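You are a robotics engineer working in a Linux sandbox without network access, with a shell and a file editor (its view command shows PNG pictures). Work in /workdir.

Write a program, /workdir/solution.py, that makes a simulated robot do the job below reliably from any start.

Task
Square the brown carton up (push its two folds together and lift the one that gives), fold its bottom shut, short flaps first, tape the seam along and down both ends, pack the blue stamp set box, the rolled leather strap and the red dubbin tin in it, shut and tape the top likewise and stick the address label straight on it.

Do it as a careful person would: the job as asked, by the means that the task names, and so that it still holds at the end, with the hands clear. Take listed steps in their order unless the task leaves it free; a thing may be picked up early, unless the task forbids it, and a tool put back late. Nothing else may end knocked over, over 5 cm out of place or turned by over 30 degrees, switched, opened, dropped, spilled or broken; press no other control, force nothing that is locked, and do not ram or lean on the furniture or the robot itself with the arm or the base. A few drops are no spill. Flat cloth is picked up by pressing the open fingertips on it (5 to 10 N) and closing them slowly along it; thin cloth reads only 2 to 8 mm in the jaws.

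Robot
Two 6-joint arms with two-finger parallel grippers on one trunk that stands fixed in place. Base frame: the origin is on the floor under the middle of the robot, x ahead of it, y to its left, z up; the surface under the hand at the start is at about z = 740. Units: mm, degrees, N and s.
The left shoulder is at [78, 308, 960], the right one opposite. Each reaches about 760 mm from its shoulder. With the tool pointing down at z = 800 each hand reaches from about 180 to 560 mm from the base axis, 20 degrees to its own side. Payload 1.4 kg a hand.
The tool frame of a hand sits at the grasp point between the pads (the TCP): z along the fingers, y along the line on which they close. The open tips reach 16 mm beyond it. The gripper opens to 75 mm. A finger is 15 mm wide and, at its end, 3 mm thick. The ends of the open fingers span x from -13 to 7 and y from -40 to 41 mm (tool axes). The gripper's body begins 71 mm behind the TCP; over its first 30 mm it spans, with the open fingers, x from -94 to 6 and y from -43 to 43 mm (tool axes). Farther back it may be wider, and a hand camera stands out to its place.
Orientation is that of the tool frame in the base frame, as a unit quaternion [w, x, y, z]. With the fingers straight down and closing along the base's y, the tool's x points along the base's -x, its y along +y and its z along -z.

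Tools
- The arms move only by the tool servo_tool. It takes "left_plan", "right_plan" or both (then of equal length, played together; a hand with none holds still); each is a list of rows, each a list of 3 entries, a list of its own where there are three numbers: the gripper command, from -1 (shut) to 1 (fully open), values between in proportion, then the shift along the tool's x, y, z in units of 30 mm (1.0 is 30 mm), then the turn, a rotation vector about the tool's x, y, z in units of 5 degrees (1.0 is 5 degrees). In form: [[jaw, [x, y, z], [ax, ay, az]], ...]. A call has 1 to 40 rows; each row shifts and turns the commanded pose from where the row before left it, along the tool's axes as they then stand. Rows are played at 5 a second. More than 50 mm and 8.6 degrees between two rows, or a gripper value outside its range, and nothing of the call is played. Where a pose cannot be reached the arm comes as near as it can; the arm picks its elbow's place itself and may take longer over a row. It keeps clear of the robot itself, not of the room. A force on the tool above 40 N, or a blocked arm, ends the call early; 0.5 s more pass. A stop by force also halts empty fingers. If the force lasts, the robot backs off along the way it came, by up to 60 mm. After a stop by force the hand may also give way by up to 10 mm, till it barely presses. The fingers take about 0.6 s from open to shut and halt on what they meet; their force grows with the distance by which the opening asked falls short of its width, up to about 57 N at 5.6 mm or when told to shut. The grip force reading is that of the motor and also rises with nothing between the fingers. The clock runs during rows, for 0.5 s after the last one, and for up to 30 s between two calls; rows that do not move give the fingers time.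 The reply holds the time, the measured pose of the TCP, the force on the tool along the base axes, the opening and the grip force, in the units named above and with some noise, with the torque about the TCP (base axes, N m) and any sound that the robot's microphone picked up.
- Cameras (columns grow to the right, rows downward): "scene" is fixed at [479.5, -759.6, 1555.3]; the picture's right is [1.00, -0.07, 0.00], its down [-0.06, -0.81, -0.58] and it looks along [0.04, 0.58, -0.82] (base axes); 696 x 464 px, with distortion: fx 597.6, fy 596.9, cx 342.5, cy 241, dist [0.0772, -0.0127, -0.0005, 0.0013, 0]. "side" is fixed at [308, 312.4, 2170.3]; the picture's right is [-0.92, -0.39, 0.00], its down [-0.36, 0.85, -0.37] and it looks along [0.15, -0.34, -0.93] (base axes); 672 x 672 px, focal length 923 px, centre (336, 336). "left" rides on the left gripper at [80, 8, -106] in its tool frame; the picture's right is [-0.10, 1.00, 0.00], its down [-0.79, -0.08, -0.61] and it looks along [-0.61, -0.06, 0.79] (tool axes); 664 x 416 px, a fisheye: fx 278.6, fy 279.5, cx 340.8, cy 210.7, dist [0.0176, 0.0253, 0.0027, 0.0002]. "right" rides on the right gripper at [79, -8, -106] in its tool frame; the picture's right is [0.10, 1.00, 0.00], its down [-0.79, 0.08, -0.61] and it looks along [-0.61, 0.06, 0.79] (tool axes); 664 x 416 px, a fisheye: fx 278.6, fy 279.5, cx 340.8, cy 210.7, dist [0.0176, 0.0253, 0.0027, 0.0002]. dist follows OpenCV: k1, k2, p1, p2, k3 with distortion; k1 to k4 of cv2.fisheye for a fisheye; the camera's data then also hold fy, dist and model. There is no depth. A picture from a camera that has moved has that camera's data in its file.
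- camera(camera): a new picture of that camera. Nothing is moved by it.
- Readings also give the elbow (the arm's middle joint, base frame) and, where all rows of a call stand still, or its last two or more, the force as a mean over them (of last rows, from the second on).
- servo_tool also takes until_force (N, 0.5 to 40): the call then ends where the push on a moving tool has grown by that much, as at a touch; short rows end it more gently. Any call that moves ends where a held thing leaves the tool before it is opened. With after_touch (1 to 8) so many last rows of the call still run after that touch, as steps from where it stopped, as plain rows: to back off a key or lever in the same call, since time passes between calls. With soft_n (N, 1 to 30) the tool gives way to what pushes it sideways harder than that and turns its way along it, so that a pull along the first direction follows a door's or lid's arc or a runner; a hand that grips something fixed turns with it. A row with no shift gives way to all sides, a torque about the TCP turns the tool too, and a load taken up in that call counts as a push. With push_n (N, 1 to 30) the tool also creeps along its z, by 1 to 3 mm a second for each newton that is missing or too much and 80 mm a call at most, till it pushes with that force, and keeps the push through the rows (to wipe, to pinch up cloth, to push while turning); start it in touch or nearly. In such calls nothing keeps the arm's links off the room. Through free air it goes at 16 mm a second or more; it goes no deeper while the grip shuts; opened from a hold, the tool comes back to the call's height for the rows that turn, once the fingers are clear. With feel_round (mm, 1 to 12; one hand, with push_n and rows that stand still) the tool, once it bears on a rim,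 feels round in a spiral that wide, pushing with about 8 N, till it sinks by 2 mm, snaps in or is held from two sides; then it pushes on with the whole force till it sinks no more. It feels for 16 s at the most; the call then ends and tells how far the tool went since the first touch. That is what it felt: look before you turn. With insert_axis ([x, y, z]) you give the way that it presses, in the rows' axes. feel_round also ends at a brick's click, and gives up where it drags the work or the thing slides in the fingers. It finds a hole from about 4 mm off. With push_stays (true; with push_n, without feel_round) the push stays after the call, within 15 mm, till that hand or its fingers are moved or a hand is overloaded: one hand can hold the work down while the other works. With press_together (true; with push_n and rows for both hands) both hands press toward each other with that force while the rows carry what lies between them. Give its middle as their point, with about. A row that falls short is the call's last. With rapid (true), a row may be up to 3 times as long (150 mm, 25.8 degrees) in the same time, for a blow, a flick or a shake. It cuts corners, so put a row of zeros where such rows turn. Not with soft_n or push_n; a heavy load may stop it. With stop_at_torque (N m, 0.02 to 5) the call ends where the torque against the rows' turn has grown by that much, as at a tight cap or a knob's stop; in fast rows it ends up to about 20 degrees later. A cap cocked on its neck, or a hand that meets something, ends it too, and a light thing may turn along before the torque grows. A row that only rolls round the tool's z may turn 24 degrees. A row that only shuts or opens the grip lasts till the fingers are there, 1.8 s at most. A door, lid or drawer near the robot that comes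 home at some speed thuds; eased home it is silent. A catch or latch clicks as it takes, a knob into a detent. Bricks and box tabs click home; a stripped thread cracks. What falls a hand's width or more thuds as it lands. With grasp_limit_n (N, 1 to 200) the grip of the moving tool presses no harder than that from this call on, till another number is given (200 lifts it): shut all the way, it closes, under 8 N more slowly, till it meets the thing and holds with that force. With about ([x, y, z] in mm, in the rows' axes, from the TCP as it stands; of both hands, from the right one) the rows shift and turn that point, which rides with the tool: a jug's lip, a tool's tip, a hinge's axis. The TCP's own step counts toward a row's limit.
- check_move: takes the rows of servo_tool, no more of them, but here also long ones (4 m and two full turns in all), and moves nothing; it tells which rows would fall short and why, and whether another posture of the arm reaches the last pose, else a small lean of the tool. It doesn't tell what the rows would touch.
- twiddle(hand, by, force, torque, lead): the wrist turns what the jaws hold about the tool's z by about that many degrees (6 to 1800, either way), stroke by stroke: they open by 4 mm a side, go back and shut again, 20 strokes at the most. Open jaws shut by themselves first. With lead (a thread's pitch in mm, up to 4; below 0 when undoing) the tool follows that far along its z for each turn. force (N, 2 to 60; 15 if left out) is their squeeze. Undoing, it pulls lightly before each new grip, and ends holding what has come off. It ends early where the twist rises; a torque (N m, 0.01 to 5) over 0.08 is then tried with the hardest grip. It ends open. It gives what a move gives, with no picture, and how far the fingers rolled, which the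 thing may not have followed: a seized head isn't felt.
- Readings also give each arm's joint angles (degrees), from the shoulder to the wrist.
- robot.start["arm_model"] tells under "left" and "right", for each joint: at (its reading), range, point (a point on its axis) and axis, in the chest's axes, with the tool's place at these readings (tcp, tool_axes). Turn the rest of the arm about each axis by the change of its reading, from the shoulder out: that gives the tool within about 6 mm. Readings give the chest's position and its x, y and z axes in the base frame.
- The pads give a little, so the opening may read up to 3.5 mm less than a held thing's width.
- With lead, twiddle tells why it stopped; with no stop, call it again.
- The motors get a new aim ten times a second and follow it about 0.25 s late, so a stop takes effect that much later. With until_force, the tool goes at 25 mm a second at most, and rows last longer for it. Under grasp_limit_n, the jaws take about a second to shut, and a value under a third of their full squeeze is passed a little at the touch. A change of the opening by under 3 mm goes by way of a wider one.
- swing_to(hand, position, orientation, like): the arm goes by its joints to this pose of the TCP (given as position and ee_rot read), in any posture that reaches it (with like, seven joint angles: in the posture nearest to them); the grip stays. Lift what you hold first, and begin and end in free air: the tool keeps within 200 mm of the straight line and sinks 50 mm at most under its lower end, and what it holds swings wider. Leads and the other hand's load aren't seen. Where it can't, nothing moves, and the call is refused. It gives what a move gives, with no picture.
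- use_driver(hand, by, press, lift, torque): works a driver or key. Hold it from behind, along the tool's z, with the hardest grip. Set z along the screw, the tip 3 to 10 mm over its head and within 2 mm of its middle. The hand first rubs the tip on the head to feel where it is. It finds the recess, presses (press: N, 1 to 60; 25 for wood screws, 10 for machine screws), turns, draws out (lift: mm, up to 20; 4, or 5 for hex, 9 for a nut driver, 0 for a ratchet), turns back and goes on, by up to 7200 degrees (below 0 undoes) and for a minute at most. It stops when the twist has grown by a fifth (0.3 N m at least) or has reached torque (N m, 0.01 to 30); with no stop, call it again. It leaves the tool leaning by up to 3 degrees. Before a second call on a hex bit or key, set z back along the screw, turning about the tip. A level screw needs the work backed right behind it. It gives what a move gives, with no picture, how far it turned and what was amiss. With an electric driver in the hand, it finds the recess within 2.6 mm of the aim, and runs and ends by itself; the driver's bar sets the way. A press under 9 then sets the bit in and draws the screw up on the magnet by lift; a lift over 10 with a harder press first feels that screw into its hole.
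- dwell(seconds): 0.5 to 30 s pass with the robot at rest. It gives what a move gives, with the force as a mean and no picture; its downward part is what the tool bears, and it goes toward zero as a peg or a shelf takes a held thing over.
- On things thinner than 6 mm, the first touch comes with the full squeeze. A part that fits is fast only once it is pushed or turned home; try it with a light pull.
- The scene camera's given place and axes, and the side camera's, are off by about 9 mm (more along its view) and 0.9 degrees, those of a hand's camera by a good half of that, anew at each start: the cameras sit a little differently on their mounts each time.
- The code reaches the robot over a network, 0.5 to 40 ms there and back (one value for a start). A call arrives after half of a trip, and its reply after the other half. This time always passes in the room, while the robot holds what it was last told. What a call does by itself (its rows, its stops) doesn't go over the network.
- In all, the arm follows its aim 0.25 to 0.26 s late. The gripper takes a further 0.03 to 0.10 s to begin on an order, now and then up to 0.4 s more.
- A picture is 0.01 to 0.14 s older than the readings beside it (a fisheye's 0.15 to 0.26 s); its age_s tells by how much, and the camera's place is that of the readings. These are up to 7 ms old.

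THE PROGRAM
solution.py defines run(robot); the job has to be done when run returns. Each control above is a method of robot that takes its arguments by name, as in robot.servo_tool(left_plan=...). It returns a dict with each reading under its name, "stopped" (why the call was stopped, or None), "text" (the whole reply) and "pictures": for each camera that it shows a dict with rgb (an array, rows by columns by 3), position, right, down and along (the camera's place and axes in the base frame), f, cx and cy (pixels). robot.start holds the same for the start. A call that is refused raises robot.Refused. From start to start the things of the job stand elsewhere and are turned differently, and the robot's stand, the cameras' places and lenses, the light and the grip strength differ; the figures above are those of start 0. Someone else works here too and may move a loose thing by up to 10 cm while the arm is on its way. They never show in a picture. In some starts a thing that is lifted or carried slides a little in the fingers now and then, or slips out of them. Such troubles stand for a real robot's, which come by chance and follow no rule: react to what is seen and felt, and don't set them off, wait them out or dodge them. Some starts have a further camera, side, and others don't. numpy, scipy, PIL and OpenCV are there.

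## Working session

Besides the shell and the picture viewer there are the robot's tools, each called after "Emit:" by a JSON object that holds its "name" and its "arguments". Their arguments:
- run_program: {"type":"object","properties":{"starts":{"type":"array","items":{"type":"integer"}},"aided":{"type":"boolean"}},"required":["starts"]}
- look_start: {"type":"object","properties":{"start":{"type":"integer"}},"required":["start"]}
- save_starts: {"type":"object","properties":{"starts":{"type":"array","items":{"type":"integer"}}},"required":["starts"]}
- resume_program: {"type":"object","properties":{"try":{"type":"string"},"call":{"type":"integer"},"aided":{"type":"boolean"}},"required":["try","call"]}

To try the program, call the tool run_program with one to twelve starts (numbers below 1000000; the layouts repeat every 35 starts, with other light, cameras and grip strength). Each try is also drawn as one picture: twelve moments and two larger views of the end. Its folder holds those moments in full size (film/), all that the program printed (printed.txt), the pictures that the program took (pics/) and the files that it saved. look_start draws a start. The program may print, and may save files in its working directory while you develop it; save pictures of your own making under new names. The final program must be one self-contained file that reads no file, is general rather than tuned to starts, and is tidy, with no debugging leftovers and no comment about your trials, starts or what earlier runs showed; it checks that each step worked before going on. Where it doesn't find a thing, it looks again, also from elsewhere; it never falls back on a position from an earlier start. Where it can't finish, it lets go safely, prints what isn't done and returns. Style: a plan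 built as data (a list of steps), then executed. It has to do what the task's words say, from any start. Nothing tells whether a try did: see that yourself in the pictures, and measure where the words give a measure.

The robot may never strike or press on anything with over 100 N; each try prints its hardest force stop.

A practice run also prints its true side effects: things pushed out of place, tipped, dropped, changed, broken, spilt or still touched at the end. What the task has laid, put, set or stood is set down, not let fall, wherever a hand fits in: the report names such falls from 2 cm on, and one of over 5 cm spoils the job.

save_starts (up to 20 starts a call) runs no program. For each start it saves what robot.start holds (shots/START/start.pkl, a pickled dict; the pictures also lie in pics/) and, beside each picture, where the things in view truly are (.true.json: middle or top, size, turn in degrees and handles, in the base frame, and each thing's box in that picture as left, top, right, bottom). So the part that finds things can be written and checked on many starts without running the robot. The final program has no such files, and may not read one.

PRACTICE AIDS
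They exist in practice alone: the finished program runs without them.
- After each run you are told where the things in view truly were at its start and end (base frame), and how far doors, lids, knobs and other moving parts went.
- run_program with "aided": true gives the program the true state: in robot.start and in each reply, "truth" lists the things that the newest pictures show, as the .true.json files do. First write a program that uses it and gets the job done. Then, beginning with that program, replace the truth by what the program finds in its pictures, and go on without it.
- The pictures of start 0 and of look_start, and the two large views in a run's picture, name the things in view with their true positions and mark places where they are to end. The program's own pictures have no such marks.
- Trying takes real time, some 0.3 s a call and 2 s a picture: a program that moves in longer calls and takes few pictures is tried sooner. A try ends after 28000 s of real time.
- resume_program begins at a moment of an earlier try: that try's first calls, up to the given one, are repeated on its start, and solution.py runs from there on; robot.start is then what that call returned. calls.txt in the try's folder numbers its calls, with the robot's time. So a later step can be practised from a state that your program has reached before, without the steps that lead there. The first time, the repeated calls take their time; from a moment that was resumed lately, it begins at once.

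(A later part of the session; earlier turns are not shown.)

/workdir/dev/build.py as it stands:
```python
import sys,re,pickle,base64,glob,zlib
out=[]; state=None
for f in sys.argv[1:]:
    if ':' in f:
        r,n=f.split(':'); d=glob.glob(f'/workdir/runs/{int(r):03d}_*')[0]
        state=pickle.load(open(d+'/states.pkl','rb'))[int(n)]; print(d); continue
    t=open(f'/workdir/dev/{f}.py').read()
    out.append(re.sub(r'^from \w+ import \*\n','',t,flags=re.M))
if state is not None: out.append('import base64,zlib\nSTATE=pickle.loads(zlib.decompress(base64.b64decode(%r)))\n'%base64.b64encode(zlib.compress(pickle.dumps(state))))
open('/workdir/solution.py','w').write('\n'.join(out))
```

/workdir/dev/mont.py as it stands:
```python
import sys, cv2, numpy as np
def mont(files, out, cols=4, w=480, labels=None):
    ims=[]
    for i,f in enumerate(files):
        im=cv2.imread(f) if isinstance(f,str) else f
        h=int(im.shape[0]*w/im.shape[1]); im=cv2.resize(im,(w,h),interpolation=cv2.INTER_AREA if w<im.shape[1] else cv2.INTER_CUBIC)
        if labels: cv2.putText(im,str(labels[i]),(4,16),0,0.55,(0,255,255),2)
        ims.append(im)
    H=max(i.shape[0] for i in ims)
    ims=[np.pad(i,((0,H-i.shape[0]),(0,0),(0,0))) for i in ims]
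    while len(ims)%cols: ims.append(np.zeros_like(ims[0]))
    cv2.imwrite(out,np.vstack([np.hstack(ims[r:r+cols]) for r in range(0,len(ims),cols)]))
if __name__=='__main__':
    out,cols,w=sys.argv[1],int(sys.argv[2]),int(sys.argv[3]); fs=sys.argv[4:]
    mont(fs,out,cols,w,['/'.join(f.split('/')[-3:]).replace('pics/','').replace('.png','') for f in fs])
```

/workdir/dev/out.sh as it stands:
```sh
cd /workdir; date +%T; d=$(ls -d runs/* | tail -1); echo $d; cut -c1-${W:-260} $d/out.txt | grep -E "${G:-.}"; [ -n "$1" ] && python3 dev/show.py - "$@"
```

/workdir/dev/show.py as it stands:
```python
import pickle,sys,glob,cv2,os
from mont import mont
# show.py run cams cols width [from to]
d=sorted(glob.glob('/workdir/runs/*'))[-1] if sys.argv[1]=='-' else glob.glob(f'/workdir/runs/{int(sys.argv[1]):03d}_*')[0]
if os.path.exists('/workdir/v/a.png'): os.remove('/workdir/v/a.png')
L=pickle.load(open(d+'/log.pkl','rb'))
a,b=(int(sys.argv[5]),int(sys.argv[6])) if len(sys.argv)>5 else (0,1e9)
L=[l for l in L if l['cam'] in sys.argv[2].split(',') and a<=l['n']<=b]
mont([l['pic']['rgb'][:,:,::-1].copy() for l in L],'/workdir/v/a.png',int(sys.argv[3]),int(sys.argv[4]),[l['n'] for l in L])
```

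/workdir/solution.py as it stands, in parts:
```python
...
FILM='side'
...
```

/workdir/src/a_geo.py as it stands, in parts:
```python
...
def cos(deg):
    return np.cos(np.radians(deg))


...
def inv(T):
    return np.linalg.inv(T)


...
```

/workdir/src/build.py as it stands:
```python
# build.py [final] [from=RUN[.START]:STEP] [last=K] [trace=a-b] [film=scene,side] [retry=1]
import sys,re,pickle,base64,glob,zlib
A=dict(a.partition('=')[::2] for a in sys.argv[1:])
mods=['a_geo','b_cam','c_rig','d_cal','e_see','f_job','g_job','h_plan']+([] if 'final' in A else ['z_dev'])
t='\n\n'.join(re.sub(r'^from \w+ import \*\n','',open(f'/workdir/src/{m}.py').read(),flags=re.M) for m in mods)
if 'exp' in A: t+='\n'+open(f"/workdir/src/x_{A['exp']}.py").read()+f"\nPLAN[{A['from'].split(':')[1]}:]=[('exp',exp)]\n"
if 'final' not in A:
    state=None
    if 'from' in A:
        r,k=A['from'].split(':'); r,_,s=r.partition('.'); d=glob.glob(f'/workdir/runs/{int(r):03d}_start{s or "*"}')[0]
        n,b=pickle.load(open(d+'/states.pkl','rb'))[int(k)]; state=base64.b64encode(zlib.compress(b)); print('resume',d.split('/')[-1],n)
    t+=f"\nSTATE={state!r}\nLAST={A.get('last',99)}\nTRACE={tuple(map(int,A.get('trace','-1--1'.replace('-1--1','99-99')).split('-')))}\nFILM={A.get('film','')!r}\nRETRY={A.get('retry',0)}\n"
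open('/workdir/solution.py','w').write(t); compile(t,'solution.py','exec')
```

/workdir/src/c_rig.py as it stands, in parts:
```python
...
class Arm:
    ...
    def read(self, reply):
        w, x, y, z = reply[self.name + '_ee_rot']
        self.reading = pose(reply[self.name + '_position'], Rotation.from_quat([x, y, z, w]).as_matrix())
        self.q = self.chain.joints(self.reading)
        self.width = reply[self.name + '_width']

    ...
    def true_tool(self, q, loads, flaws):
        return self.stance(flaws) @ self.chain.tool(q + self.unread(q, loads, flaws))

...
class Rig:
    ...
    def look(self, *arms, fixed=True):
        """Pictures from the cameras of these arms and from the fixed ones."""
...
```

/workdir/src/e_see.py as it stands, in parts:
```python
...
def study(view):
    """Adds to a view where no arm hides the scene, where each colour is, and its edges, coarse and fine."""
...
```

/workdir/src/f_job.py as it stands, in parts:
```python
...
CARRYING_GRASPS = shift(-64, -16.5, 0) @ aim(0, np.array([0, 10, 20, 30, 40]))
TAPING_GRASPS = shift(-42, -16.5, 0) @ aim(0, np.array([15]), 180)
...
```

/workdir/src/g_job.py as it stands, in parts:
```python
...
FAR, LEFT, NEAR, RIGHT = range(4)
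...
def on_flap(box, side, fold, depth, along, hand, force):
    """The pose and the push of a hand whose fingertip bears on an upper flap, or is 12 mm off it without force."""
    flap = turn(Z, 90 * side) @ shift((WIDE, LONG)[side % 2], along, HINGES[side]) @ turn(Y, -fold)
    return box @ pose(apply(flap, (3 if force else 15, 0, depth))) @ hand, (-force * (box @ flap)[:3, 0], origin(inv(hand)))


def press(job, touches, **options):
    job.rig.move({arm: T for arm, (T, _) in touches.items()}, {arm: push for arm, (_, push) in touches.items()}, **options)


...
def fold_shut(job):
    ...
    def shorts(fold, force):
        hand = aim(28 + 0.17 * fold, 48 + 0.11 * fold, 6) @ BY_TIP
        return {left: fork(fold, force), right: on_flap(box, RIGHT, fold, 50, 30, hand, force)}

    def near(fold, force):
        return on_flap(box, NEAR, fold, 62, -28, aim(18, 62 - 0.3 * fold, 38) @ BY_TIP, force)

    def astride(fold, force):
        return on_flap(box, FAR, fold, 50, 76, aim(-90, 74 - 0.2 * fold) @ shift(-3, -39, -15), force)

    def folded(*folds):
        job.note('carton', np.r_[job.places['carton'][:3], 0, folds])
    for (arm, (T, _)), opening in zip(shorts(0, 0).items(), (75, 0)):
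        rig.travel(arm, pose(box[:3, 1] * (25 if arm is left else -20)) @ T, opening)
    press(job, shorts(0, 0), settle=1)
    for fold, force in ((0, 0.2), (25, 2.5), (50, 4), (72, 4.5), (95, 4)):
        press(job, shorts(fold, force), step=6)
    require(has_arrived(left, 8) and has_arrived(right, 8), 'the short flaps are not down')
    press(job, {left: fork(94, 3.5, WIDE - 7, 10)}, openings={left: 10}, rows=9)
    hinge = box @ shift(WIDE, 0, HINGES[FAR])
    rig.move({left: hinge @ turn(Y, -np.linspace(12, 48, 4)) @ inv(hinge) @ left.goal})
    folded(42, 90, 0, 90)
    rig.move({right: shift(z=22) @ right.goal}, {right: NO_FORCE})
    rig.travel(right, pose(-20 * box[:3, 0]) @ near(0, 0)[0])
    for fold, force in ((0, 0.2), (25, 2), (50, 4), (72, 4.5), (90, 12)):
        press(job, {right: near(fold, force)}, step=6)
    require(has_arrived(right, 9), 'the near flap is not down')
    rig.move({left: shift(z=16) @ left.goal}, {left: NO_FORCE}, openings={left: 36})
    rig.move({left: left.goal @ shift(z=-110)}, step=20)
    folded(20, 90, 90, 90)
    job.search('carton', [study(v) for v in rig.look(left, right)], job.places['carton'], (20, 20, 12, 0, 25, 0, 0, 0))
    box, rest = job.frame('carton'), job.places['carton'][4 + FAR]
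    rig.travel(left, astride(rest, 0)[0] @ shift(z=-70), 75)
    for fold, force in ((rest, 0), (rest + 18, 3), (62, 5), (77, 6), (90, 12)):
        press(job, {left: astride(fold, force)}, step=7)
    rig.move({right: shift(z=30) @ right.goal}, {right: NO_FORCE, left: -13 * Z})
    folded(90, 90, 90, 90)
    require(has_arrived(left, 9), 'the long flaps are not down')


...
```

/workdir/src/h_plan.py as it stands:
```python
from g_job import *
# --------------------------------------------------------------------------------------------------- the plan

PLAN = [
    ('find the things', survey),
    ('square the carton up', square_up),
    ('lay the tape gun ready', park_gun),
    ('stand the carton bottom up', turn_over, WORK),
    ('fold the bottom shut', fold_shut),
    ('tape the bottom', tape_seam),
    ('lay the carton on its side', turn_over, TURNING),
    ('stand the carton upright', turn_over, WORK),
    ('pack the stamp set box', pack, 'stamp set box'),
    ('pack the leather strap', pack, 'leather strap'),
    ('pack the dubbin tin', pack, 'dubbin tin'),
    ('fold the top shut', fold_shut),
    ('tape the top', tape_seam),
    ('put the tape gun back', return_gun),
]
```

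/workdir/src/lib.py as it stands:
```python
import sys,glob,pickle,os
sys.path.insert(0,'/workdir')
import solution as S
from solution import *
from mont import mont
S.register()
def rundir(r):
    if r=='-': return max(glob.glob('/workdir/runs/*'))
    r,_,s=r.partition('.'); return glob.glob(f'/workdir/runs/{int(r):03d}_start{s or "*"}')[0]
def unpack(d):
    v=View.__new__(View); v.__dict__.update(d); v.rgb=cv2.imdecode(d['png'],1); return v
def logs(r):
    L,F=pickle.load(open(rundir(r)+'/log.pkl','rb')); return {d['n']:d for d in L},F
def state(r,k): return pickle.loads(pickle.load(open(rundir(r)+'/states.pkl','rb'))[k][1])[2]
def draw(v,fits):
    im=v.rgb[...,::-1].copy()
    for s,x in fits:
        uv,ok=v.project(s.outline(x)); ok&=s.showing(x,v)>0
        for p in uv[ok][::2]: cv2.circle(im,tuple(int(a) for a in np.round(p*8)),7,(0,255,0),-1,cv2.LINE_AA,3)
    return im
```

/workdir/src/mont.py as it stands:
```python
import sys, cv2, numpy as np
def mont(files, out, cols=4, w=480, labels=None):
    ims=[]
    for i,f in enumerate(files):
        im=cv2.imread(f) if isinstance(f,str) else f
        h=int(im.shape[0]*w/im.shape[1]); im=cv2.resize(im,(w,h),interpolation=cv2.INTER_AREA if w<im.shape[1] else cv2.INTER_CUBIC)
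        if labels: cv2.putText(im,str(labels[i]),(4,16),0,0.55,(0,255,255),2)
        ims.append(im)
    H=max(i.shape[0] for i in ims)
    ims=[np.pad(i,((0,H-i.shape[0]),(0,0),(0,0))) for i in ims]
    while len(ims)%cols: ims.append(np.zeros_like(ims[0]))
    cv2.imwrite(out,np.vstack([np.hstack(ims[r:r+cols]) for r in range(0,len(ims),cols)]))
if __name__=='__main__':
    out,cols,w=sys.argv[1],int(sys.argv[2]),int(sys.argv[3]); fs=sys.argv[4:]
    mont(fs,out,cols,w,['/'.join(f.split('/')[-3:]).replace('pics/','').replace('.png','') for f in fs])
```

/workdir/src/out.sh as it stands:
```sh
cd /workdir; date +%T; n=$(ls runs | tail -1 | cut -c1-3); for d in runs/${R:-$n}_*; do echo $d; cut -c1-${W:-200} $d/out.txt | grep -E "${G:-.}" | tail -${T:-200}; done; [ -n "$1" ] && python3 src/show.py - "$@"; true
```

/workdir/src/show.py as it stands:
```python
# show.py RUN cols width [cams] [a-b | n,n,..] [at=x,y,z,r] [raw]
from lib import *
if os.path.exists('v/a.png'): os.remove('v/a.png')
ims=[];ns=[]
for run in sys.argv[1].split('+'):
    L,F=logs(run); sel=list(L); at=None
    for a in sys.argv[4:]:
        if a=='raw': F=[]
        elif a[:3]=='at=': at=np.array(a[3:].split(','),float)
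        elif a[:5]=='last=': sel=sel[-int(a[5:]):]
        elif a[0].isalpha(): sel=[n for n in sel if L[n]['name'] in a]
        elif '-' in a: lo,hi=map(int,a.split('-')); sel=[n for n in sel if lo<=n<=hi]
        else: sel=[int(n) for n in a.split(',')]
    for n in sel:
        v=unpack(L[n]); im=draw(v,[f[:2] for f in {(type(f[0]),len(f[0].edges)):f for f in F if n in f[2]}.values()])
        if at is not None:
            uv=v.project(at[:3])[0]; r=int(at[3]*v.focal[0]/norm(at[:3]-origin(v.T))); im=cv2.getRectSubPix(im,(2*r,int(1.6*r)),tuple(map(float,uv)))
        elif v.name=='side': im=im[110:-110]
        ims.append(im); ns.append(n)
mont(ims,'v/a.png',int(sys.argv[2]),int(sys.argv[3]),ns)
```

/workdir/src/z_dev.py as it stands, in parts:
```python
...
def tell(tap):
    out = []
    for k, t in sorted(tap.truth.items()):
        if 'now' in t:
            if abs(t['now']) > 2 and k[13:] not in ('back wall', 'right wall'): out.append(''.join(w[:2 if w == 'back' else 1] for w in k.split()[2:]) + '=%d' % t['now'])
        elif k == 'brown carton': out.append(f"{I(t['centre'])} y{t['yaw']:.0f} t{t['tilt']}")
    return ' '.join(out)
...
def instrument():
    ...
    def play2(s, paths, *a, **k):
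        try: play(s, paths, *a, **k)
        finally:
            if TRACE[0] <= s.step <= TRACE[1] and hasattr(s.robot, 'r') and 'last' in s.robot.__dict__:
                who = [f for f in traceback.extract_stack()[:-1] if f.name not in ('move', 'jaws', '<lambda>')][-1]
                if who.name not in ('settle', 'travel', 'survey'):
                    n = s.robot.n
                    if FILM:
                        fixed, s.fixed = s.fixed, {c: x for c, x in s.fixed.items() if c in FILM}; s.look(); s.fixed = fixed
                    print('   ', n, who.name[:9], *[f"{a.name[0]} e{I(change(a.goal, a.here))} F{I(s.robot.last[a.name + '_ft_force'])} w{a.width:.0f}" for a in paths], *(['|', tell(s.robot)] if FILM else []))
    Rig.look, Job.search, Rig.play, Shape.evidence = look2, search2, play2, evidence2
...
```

View /workdir/v/a.png

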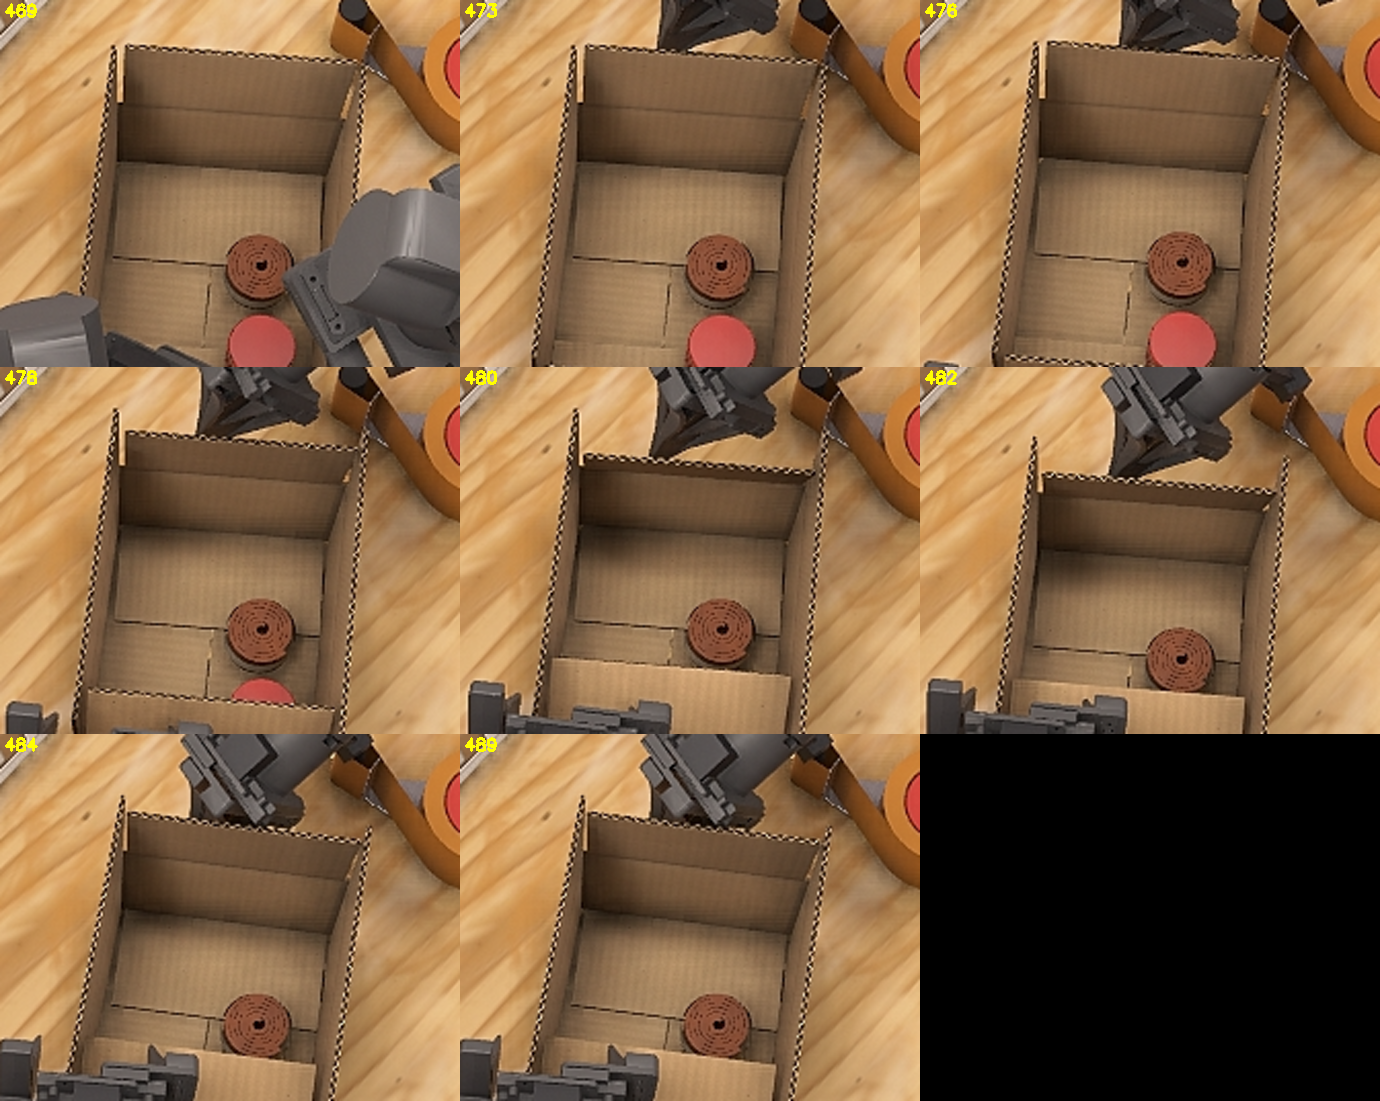

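```bash
cd /workdir && grep -E "press|fold_sh|see" runs/037_start1/out.txt | head -26 | cut -c1-175
```

```text
  see 151 carton 483,-226,29,1,0,0,1,2 ev 58,0  | 400,-264,876 y-60 t90 lw=86
    154 press l e0,1,1,0,0,0 F-3,2,0 w75 r e-1,3,-2,0,1,0 F4,-2,1 w0 | 400,-264,876 y-60 t90 lw=86
    158 press l e0,0,2,0,0,0 F-2,3,0 w75 r e0,-1,0,0,0,0 F5,-2,1 w0 | 400,-264,876 y-60 t90 lbf=2 lw=85
    161 press l e0,1,1,0,1,0 F-4,7,2 w75 r e5,-7,0,-2,-2,0 F5,-6,2 w0 | 401,-264,876 y-60 t90 lbf=19 lw=85 rbf=14
    164 press l e-1,1,3,-1,0,1 F-5,6,5 w75 r e12,-13,0,-4,-4,-1 F5,-7,6 w0 | 402,-263,876 y-60 t90 lbf=44 lw=85 rbf=27
    167 press l e2,1,4,-1,0,1 F-4,9,7 w75 r e19,-12,2,-4,-6,0 F-1,-8,10 w0 | 405,-261,876 y-60 t90 babf=-2 batf=3 fbf=-4 lbf=63 lw=85 rbf=54
    170 press l e1,1,2,-1,0,1 F0,1,4 w75 r e5,2,3,0,-2,0 F-2,2,5 w0 | 407,-263,876 y-60 t90 batf=3 lbf=90 lw=88 rbf=99
    173 press l e-2,0,1,0,0,0 F-2,0,4 w10 | 401,-269,876 y-59 t90 lbf=91 lw=87 rbf=100
    176 fold_shut l e-3,-4,3,-2,1,-1 F-3,2,10 w10 | 406,-271,876 y-58 t90 babf=39 lbf=94 lw=87 rbf=100
    179 fold_shut r e0,1,-1,0,-1,0 F-2,2,-1 w0 | 407,-271,876 y-58 t90 babf=40 lbf=89 lw=87 rbf=88
    183 press r e0,3,-1,0,0,0 F-1,1,-1 w0 | 407,-271,876 y-58 t90 babf=40 lbf=89 lw=87 rbf=88
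    186 press r e2,1,2,0,-1,0 F-4,-2,3 w0 | 424,-269,878 y-55 t90 babf=41 fbf=11 lbf=89 lw=87 rbf=88
    189 press r e6,4,4,1,-2,0 F-4,-1,6 w0 | 429,-268,877 y-54 t90 babf=41 fbf=35 lbf=89 lw=87 rbf=88
    192 press r e8,6,6,2,-2,0 F0,0,7 w0 | 428,-269,876 y-54 t90 babf=41 fbf=60 lbf=89 lw=87 rbf=88
    195 press r e3,3,0,0,-1,-1 F0,1,10 w0 | 421,-274,876 y-54 t90 babf=41 fbf=90 ftf=3 lbf=89 lw=87 rbf=89
    198 fold_shut l e1,2,3,1,-1,1 F0,1,-2 w37 | 419,-275,876 y-54 t90 babf=22 fbf=90 ftf=5 lbf=90 lw=87 rbf=90
    201 fold_shut l e1,1,1,1,-1,0 F1,-2,0 w36 | 419,-275,876 y-54 t90 babf=22 fbf=90 ftf=5 lbf=90 lw=87 rbf=90
  see 208 carton 499,-225,36,0,24,90,90,90 ev 47,0  | 419,-275,876 y-54 t90 babf=22 fbf=90 ftf=5 lbf=90 lw=87 rbf=90
    210 press l e0,2,0,0,1,0 F-2,3,0 w75 | 419,-275,876 y-54 t90 babf=22 fbf=90 ftf=5 lbf=90 lw=87 rbf=90
    213 press l e2,2,3,0,0,1 F0,3,3 w75 | 418,-277,876 y-54 t90 babf=31 batf=-2 fbf=90 ftf=6 lbf=90 lw=87 rbf=90
    216 press l e6,2,7,-1,-1,1 F0,6,6 w75 | 417,-277,876 y-54 t90 babf=44 batf=-2 fbf=90 ftf=7 lbf=90 lw=87 rbf=90
    219 press l e3,-1,3,0,-1,0 F0,2,7 w75 | 417,-277,876 y-54 t90 babf=70 batf=-2 fbf=90 ftf=7 lbf=90 lw=87 rbf=90
    222 press l e1,0,1,0,0,1 F0,1,14 w75 | 417,-277,876 y-54 t90 babf=90 batf=-2 fbf=90 ftf=7 lbf=90 lw=87 rbf=90
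    225 fold_shut r e0,0,-1,-1,0,-1 F0,1,-1 w0 l e2,0,1,0,0,1 F0,0,15 w75 | 420,-275,876 y-54 t90 babf=90 fbf=90 ftf=4 lbf=90 lw=87 rbf=90
  see 233 carton 499,-225,36,0,90,90,90,90 ev 42,0  | 420,-275,876 y-54 t90 babf=90 fbf=90 ftf=4 lbf=90 lw=87 rbf=90
  see 238 tape gun 404,-551,41 ev 87,98 
```

```bash
cd /workdir && python3 - <<'E'
t=open('src/g_job.py').read()
t=t.replace('''    for fold, force in ((0, 0.2), (25, 2.5), (50, 4), (72, 4.5), (95, 4)):
        press(job, shorts(fold, force), step=6)
''','''    for fold, force in ((0, 0.2), (18, 4.5), (37, 5.5), (56, 5.5), (75, 5.5), (94, 4.5)):
        press(job, shorts(fold, force), step=6, settle=fold > 0)
''')
t=t.replace('''    for fold, force in ((0, 0.2), (25, 2), (50, 4), (72, 4.5), (90, 12)):
        press(job, {right: near(fold, force)}, step=6)
''','''    for fold, force in ((0, 0.2), (18, 4.5), (37, 6), (56, 6.5), (74, 7), (90, 12)):
        press(job, {right: near(fold, force), left: (left.goal, (-force * cos(fold) * box[:3, 0] - 3.5 * Z, left.push[1]))}, step=6)
''')
t=t.replace("((rest, 0), (rest + 18, 3), (62, 5), (77, 6), (90, 12))","((rest, 0), (rest + 18, 5), (62, 8), (77, 8), (90, 12))")
t=t.replace("right: on_flap(box, RIGHT, fold, 50, 30, hand, force)","right: on_flap(box, RIGHT, fold, 54, 30, hand, force)")
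open('src/g_job.py','w').write(t)
E
python3 src/build.py from=41:11 trace=11-11 film=side
```

```text
resume 041_start1 462
```

Emit:
{"name": "resume_program", "arguments": {"try": "041_start1", "call": 462, "aided": true}}

```text
start 1: the program ran to its end; ended at 673 s after 105 calls; force stops 0; side effects: prize carton back top is still touched; prize carton front top is still touched; prize tape gun is still touched; blue stamp set box was let fall 2 cm into its place; picture: runs/043_start1/film.png
truly, at the start (base frame, mm): brown carton middle [424.0, -41.0, 742.0], turned -84.0 degrees; blue stamp set box middle [429.0, 225.0, 762.0], turned -90.0 degrees; brown carton inside top [380.0, -46.0, 828.0], turned -84.0 degrees; rolled leather strap middle [341.0, 268.0, 760.0], turned -90.0 degrees; red dubbin tin middle [341.0, 182.0, 764.0], turned -90.0 degrees; address label middle [537.0, 193.0, 815.0], turned -89.0 degrees; brown carton left bottom flap middle [331.0, -15.0, 749.0], turned to 0.0 degrees (shut 90.0, open 0.0); brown carton front bottom flap middle [331.0, -51.0, 742.0], turned to 0.0 degrees (shut 90.0, open 0.0); brown carton back bottom flap middle [348.0, -220.0, 752.0], turned to 0.0 degrees (shut 90.0, open 0.0); brown carton left wall middle [421.0, -7.0, 749.0], turned to 2.0 degrees (shut 90.0, open 0.0); brown carton right bottom flap middle [355.0, -254.0, 745.0], turned to -0.0 degrees (shut 90.0, open 0.0); brown carton back wall middle [441.0, -211.0, 752.0], turned to 178.0 degrees (shut 90.0, open 0.0); brown carton right wall middle [445.0, -246.0, 745.0], turned to 2.0 degrees (shut 90.0, open 0.0); brown carton left top flap middle [510.0, 2.0, 749.0], turned to 0.0 degrees (shut 90.0, open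 0.0); brown carton front top flap middle [518.0, -32.0, 742.0], turned to 0.0 degrees (shut 90.0, open 0.0); brown carton back top flap middle [535.0, -201.0, 752.0], turned to 0.0 degrees (shut 90.0, open 0.0)
truly, at the end (base frame, mm): brown carton middle [566.0, -165.0, 792.0], turned -48.0 degrees; blue stamp set box middle [435.0, 227.0, 762.0], turned -89.0 degrees; address label middle [537.0, 193.0, 815.0], turned -89.0 degrees; brown carton left top flap middle [450.0, -166.0, 839.0], turned to 90.0 degrees (shut 90.0, open 0.0); red tape gun middle [506.0, -265.0, 998.0], turned -127.0 degrees; brown carton left wall middle [421.0, -134.0, 792.0], turned to 89.3 degrees (shut 90.0, open 0.0); brown carton back top flap middle [471.0, -254.0, 843.0], turned to 90.3 degrees (shut 90.0, open 0.0); brown carton front top flap middle [534.0, -194.0, 843.0], turned to 90.3 degrees (shut 90.0, open 0.0); brown carton back wall middle [439.0, -283.0, 792.0], turned to 90.7 degrees (shut 90.0, open 0.0); brown carton right top flap middle [555.0, -283.0, 839.0], turned to 90.0 degrees (shut 90.0, open 0.0); brown carton right wall middle [584.0, -314.0, 792.0], turned to 89.3 degrees (shut 90.0, open 0.0); label feeder middle [563.0, 194.0, 777.0], turned -89.0 degrees; leaflet middle [850.0, -186.0, 873.0], turned -89.0 degrees; prize tray middle [383.0, 225.0, 746.0], turned -90.0 degrees
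truly, parts that move: brown carton left bottom flap turns from 90 (shut) to 0 (open) degrees: 0 at the start, 0 to 89.8 on the way, 89.7 at the end; brown carton front bottom flap turns from 90 (shut) to 0 (open) degrees: 0 at the start, 0 to 90 on the way, 90 at the end; brown carton back bottom flap turns from 90 (shut) to 0 (open) degrees: 0 at the start, 0 to 90 on the way, 90 at the end; brown carton left wall turns from 90 (shut) to 0 (open) degrees: 2 at the start, 2 to 89.3 on the way, 89.3 at the end; brown carton right bottom flap turns from 90 (shut) to 0 (open) degrees: -0 at the start, -0 to 89.8 on the way, 89.7 at the end; brown carton back wall turns from 90 (shut) to 0 (open) degrees: 178 at the start, 90.7 to 178 on the way, 90.7 at the end; brown carton right wall turns from 90 (shut) to 0 (open) degrees: 2 at the start, 2 to 89.3 on the way, 89.3 at the end; brown carton left top flap turns from 90 (shut) to 0 (open) degrees: 0 at the start, 0 to 95.4 on the way, 90 at the end
```

```bash
cd /workdir && W=190 sh src/out.sh | sed -E 's/ (ba|f|l|r)bf=[0-9]+//g; s/ t90//'
```

```text
21:58:38
runs/043_start1
  see 469 carton 486,-228,33,-4,-1,-2,-1,3 ev 58,0  | 550,-177,792 y-57 lw=87
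    472 press l e-2,0,-1,-1,0,0 F-2,2,0 w75 r e0,6,0,1,0,0 F3,-2,0 w0 | 550,-177,792 y-57 lw=87
    475 press l e-1,0,-1,0,0,0 F-2,4,2 w75 r e0,2,0,0,0,0 F4,-2,0 w0 | 551,-180,792 y-57 ltf=2 lw=87
    477 press l e-1,1,-1,1,0,0 F-4,7,2 w75 r e2,-1,-1,-1,-1,0 F5,-6,1 w0 | 551,-180,792 y-57 ltf=15 lw=87 rtf=13
    480 press l e-1,1,-1,0,0,0 F-3,6,5 w75 r e1,-1,-1,0,-1,0 F4,-5,6 w0 | 551,-180,792 y-57 ltf=34 lw=87 rtf=34
    483 press l e0,1,-1,0,0,1 F-3,4,5 w75 r e0,2,0,0,0,0 F1,-3,5 w0 | 551,-180,792 y-57 ltf=55 lw=87 rtf=58
    486 press l e0,1,-1,0,0,1 F-3,3,5 w75 r e-5,1,-2,0,1,0 F-1,0,4 w0 | 551,-180,792 y-57 ltf=74 lw=87 rtf=82
    489 press l e0,1,-2,0,0,0 F-1,2,4 w75 r e2,0,1,0,-1,0 F-2,2,4 w0 | 551,-180,792 y-57 ltf=95 lw=87 rtf=99
    492 press l e-3,0,-2,1,0,-1 F-2,1,3 w10 | 549,-181,792 y-56 ltf=94 lw=87 rtf=101
    494 fold_shut l e-4,-6,4,-3,0,-1 F-4,3,10 w10 | 552,-184,792 y-55 ftf=39 ltf=90 lw=87 rtf=101
    496 fold_shut r e0,1,1,0,0,0 F3,0,-1 w0 | 552,-184,792 y-55 ftf=39 ltf=89 lw=87 rtf=83
    499 press r e-3,4,-2,1,0,0 F-5,-2,2 w0 l e-3,-5,4,-2,-1,-1 F-2,1,9 w10 | 553,-184,792 y-55 ftf=40 ltf=89 lw=87 rtf=83
    501 press r e2,1,-1,0,-1,0 F-7,-6,3 w0 l e-1,-2,6,-2,-1,0 F4,4,7 w10 | 563,-170,792 y-50 batf=8 ftf=39 ltf=89 lw=88 rtf=84
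    503 press r e4,2,2,0,-2,0 F-6,-4,6 w0 l e-1,-2,6,-1,-1,0 F3,4,7 w10 | 566,-165,792 y-48 batf=25 ftf=40 ltf=88 lw=89 rtf=85
    505 press r e5,6,4,1,-2,1 F-4,-2,7 w0 l e-1,-2,6,-1,-1,0 F2,2,7 w10 | 567,-165,792 y-48 batf=44 ftf=40 ltf=88 lw=89 rtf=87
    507 press r e6,8,4,2,-3,1 F-1,1,8 w0 l e0,-2,6,-1,-2,0 F-1,2,7 w10 | 567,-165,792 y-48 batf=66 ftf=40 ltf=88 lw=89 rtf=88
    509 press r e5,7,-1,1,-2,0 F2,2,10 w0 l e0,-1,6,-1,-2,0 F1,0,6 w10 | 567,-165,792 y-48 batf=90 ftf=40 ltf=89 lw=89 rtf=89
    511 fold_shut l e1,3,2,1,-2,1 F1,1,-1 w37 | 567,-165,792 y-48 batf=90 ftf=24 ltf=90 lw=89 rtf=90
    513 fold_shut l e0,-1,-2,1,-1,0 F1,0,-1 w36 | 566,-165,792 y-48 batf=90 ftf=21 ltf=90 lw=89 rtf=90
  see 519 carton 506,-221,42,0,22,90,90,90 ev 48,0  | 566,-165,792 y-48 batf=90 ftf=21 ltf=90 lw=89 rtf=90
    521 press l e-3,-1,0,-1,0,-1 F-2,1,0 w75 | 566,-165,792 y-48 batf=90 ftf=21 ltf=90 lw=89 rtf=90
    523 press l e-1,1,-1,0,-1,0 F1,6,4 w75 | 566,-165,792 y-48 batf=90 ftf=37 ltf=90 lw=89 rtf=90
    525 press l e-1,0,-1,0,-1,-1 F4,2,6 w75 | 566,-165,792 y-48 batf=90 ftf=62 ltf=90 lw=89 rtf=90
    527 press l e-9,2,-9,1,1,-1 F0,0,8 w75 | 566,-165,792 y-48 batf=90 ftf=90 ltf=90 lw=89 rtf=90
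    529 press l e-2,-4,1,-1,0,0 F-2,1,14 w75 | 566,-165,792 y-48 batf=90 ftf=90 ltf=90 lw=89 rtf=90
    531 fold_shut r e-2,3,-4,-1,0,-1 F0,0,-2 w0 l e-1,-4,1,-1,-1,0 F0,0,14 w75 | 566,-165,792 y-48 batf=90 ftf=90 ltf=90 lw=89 rtf=90
DONE 11 fold the top shut call 533 t=631
  see 538 carton 509,-222,42,0,90,90,90,90 ev 55,0  | 566,-165,792 y-48 batf=90 ftf=90 ltf=90 lw=89 rtf=90
  see 543 tape gun 410,-544,42 ev 87,93 
  held 551 [-9.8 -0.5  8. ] 14,68
FAIL 562 Failed('the tape has not taken') ['tape_seam:1252', 'require:22']
```

```bash
cd /workdir && python3 src/show.py 43 2 664 551,564,565,566
```

```text
(no output)
```

View /workdir/v/a.png

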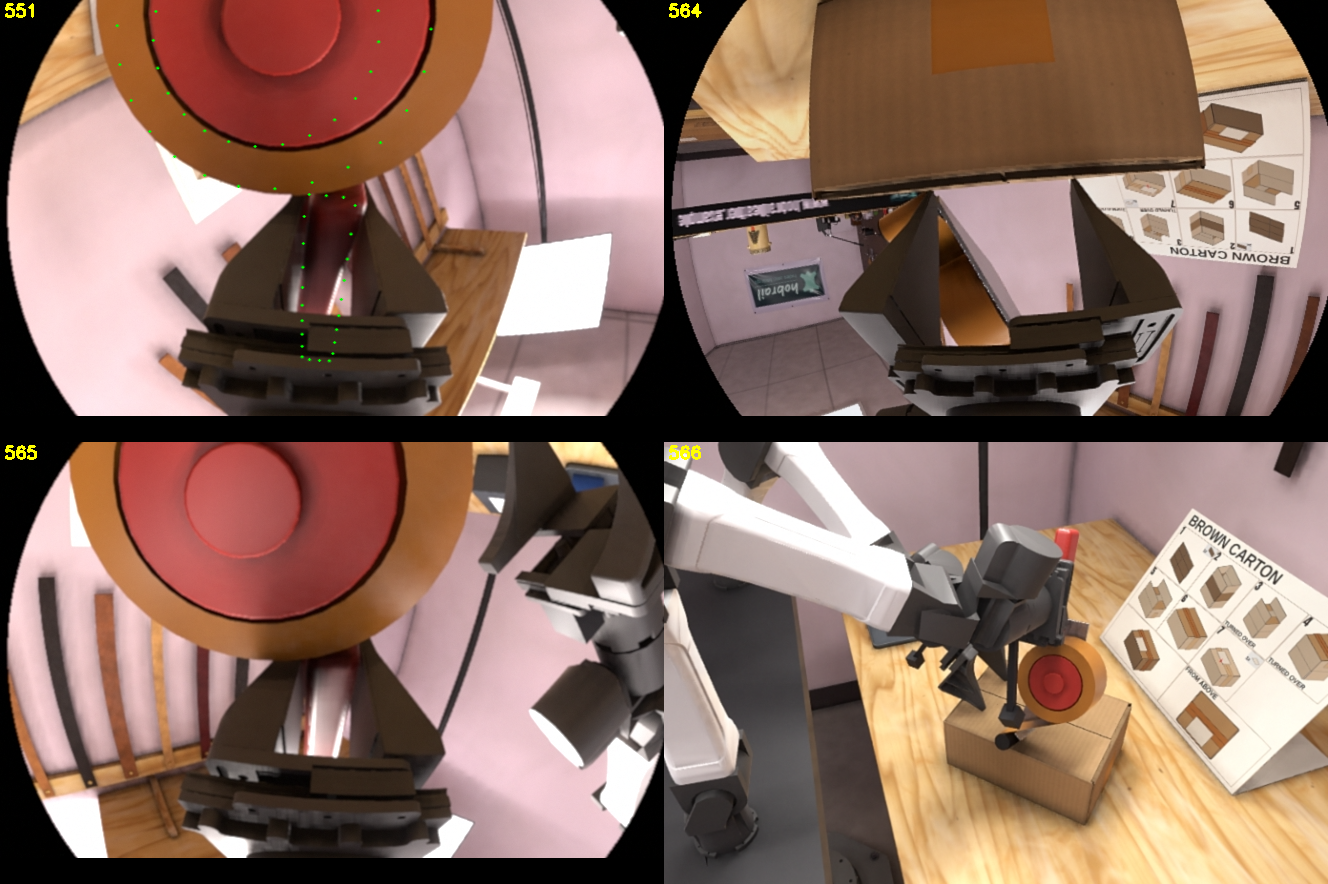

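```bash
cd /workdir && grep -h held runs/03[4-9]*/out.txt; cat > src/t_gun.py <<'E'
from lib import *
from scipy.optimize import least_squares
ims=[];D=[]
for run,k,ns in (('43',12,None),('37',6,None),('34',3,None)):
    L,F=logs(run); job=state(run,k); arm=job.right
    ns=[f[2][0] for f in F if isinstance(f[0],Held)]+([565] if run=='43' else [])
    for n in ns:
        v=study(unpack(L[n])); tool=arm.true_tool(*v.posture,arm.flaws); v.T=inv(tool)@v.T
        g=(CARRYING_GRASPS if run=='34' else TAPING_GRASPS)[0]
        ims.append(v.rgb[...,::-1].copy()); D.append((run,n,v,g))
        ims.append(np.dstack([(v.colours[c]>0)*255 for c in('dark','amber','red')]).astype(np.uint8))
mont(ims,'v/a.png',4,400,[d[1] for d in D for _ in (0,1)]); pickle.dump(D,open('/tmp/gun.pkl','wb'))
E
python3 src/t_gun.py
```

```text
  held 252 [-0.6  1.7  2.3] 40,89
  held 320 [ 0.5  1.7 -1.4] 0,91
```

View /workdir/v/a.png

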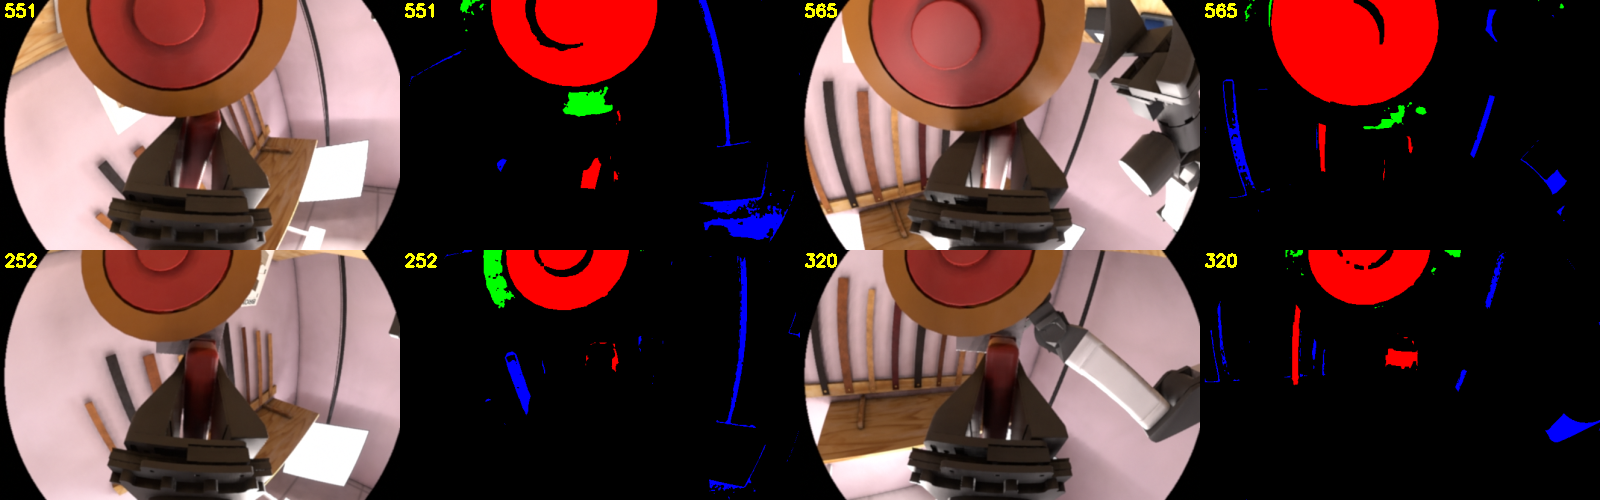

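```bash
cd /workdir && python3 - <<'E'
t=open('src/z_dev.py').read()
t=t.replace("if c in FILM}; s.look(); s.fixed","if c in FILM}; s.look(*[a for a in s.arms if a.name in FILM]); s.fixed")
t=t.replace("w{a.width:.0f}\"","w{a.width:.0f}/{s.robot.last[a.name + '_gripper_force']:.0f}\"")
t=t.replace("if abs(t['now']) > 2 and k[13:]","if abs(t['now']) > 2 and abs(t['now']-90) > 1.5 and k[13:]")
open('src/z_dev.py','w').write(t)
E
python3 src/build.py from=43:12 trace=12-12 film=scene,right last=12
```

```text
resume 043_start1 533
```

Emit:
{"name": "resume_program", "arguments": {"try": "043_start1", "call": 533, "aided": true}}

```text
start 1: the program ran to its end; ended at 665 s after 39 calls; force stops 0; side effects: prize carton back top is still touched; prize tape gun is still touched; blue stamp set box was let fall 2 cm into its place; picture: runs/044_start1/film.png
truly, at the start (base frame, mm): brown carton middle [424.0, -41.0, 742.0], turned -84.0 degrees; blue stamp set box middle [429.0, 225.0, 762.0], turned -90.0 degrees; brown carton inside top [380.0, -46.0, 828.0], turned -84.0 degrees; rolled leather strap middle [341.0, 268.0, 760.0], turned -90.0 degrees; red dubbin tin middle [341.0, 182.0, 764.0], turned -90.0 degrees; address label middle [537.0, 193.0, 815.0], turned -89.0 degrees; brown carton left bottom flap middle [331.0, -15.0, 749.0], turned to 0.0 degrees (shut 90.0, open 0.0); brown carton front bottom flap middle [331.0, -51.0, 742.0], turned to 0.0 degrees (shut 90.0, open 0.0); brown carton back bottom flap middle [348.0, -220.0, 752.0], turned to 0.0 degrees (shut 90.0, open 0.0); brown carton left wall middle [421.0, -7.0, 749.0], turned to 2.0 degrees (shut 90.0, open 0.0); brown carton right bottom flap middle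 [355.0, -254.0, 745.0], turned to -0.0 degrees (shut 90.0, open 0.0); brown carton back wall middle [441.0, -211.0, 752.0], turned to 178.0 degrees (shut 90.0, open 0.0); brown carton right wall middle [445.0, -246.0, 745.0], turned to 2.0 degrees (shut 90.0, open 0.0); brown carton left top flap middle [510.0, 2.0, 749.0], turned to 0.0 degrees (shut 90.0, open 0.0); brown carton front top flap middle [518.0, -32.0, 742.0], turned to 0.0 degrees (shut 90.0, open 0.0); brown carton back top flap middle [535.0, -201.0, 752.0], turned to 0.0 degrees (shut 90.0, open 0.0)
truly, at the end (base frame, mm): brown carton middle [566.0, -165.0, 792.0], turned -48.0 degrees; blue stamp set box middle [435.0, 227.0, 762.0], turned -89.0 degrees; address label middle [537.0, 193.0, 815.0], turned -89.0 degrees; brown carton left top flap middle [450.0, -166.0, 839.0], turned to 90.0 degrees (shut 90.0, open 0.0); red tape gun middle [627.0, -366.0, 940.0], turned 137.0 degrees; brown carton left wall middle [421.0, -134.0, 792.0], turned to 89.3 degrees (shut 90.0, open 0.0); brown carton back top flap middle [471.0, -254.0, 843.0], turned to 89.9 degrees (shut 90.0, open 0.0); brown carton front top flap middle [534.0, -194.0, 843.0], turned to 90.3 degrees (shut 90.0, open 0.0); brown carton left bottom flap middle [450.0, -166.0, 745.0], turned to 89.8 degrees (shut 90.0, open 0.0); brown carton back wall middle [439.0, -283.0, 792.0], turned to 90.7 degrees (shut 90.0, open 0.0); brown carton back bottom flap middle [471.0, -254.0, 742.0], turned to 90.0 degrees (shut 90.0, open 0.0); brown carton right top flap middle [555.0, -283.0, 839.0], turned to 90.0 degrees (shut 90.0, open 0.0); brown carton right wall middle [585.0, -314.0, 792.0], turned to 89.3 degrees (shut 90.0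, open 0.0); leaflet middle [850.0, -186.0, 873.0], turned -89.0 degrees; label feeder middle [563.0, 194.0, 777.0], turned -89.0 degrees; prize tray middle [383.0, 225.0, 746.0], turned -90.0 degrees
truly, parts that move: brown carton left bottom flap turns from 90 (shut) to 0 (open) degrees: 0 at the start, 0 to 89.8 on the way, 89.8 at the end; brown carton front bottom flap turns from 90 (shut) to 0 (open) degrees: 0 at the start, 0 to 90 on the way, 90 at the end; brown carton back bottom flap turns from 90 (shut) to 0 (open) degrees: 0 at the start, 0 to 90 on the way, 90 at the end; brown carton left wall turns from 90 (shut) to 0 (open) degrees: 2 at the start, 2 to 89.3 on the way, 89.3 at the end; brown carton right bottom flap turns from 90 (shut) to 0 (open) degrees: -0 at the start, -0 to 89.8 on the way, 89.7 at the end; brown carton back wall turns from 90 (shut) to 0 (open) degrees: 178 at the start, 90.7 to 178 on the way, 90.7 at the end; brown carton right wall turns from 90 (shut) to 0 (open) degrees: 2 at the start, 2 to 89.3 on the way, 89.3 at the end; brown carton left top flap turns from 90 (shut) to 0 (open) degrees: 0 at the start, 0 to 95.4 on the way, 90 at the end
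```

```bash
cd /workdir && W=130 sh src/out.sh 6 280 right raw
```

```text
22:03:28
runs/044_start1
  see 538 carton 508,-221,42,0,90,90,90,90 ev 53,0  | 566,-165,792 y-48 t90
  see 543 tape gun 410,-544,42 ev 89,97 
    544 take_gun r e3,2,-3,0,0,0 F-1,2,1 w60/0 | 566,-165,792 y-48 t90
    550 take_gun r e-2,0,0,0,0,0 F-1,2,0 w22/52 | 566,-165,792 y-48 t90
    554 take_gun r e-4,0,1,1,1,0 F0,0,-5 w22/52 | 566,-165,792 y-48 t90
    558 heard rip
  held 560 [-0.3  5.  -0.9] 17,91
    561 press r e-20,24,30,12,6,4 F2,-4,14 w23/52 | 566,-165,792 y-48 t90
FAIL 567 Failed('the move was stopped: stopped in row 1 (right hand): the arm was blocked; the commanded pose is now the measured 
```

View /workdir/v/a.png

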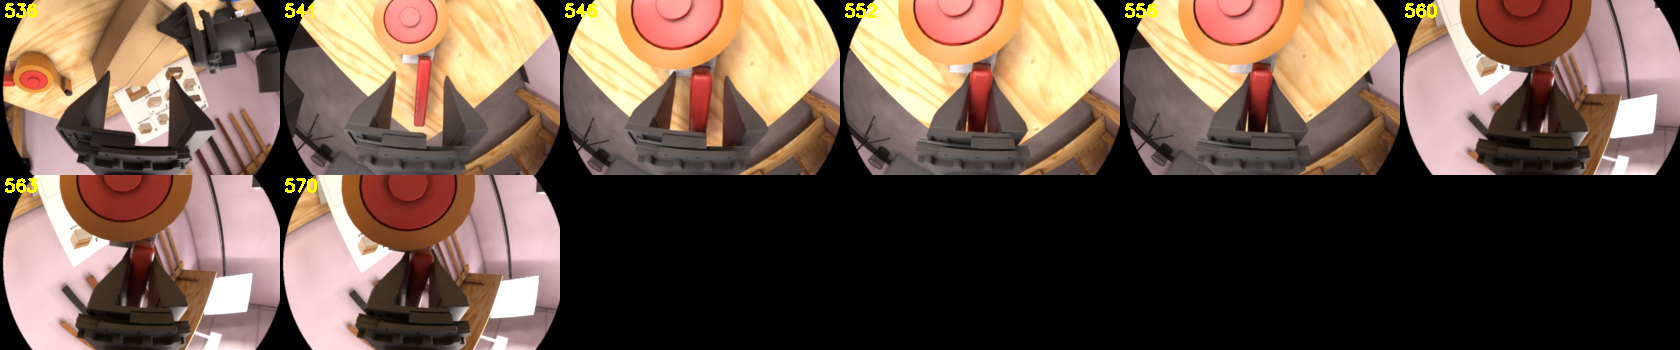

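```bash
cd /workdir && python3 src/show.py 44 3 520 564,571,572 at=580,-340,870,260 raw
```

```text
(no output)
```

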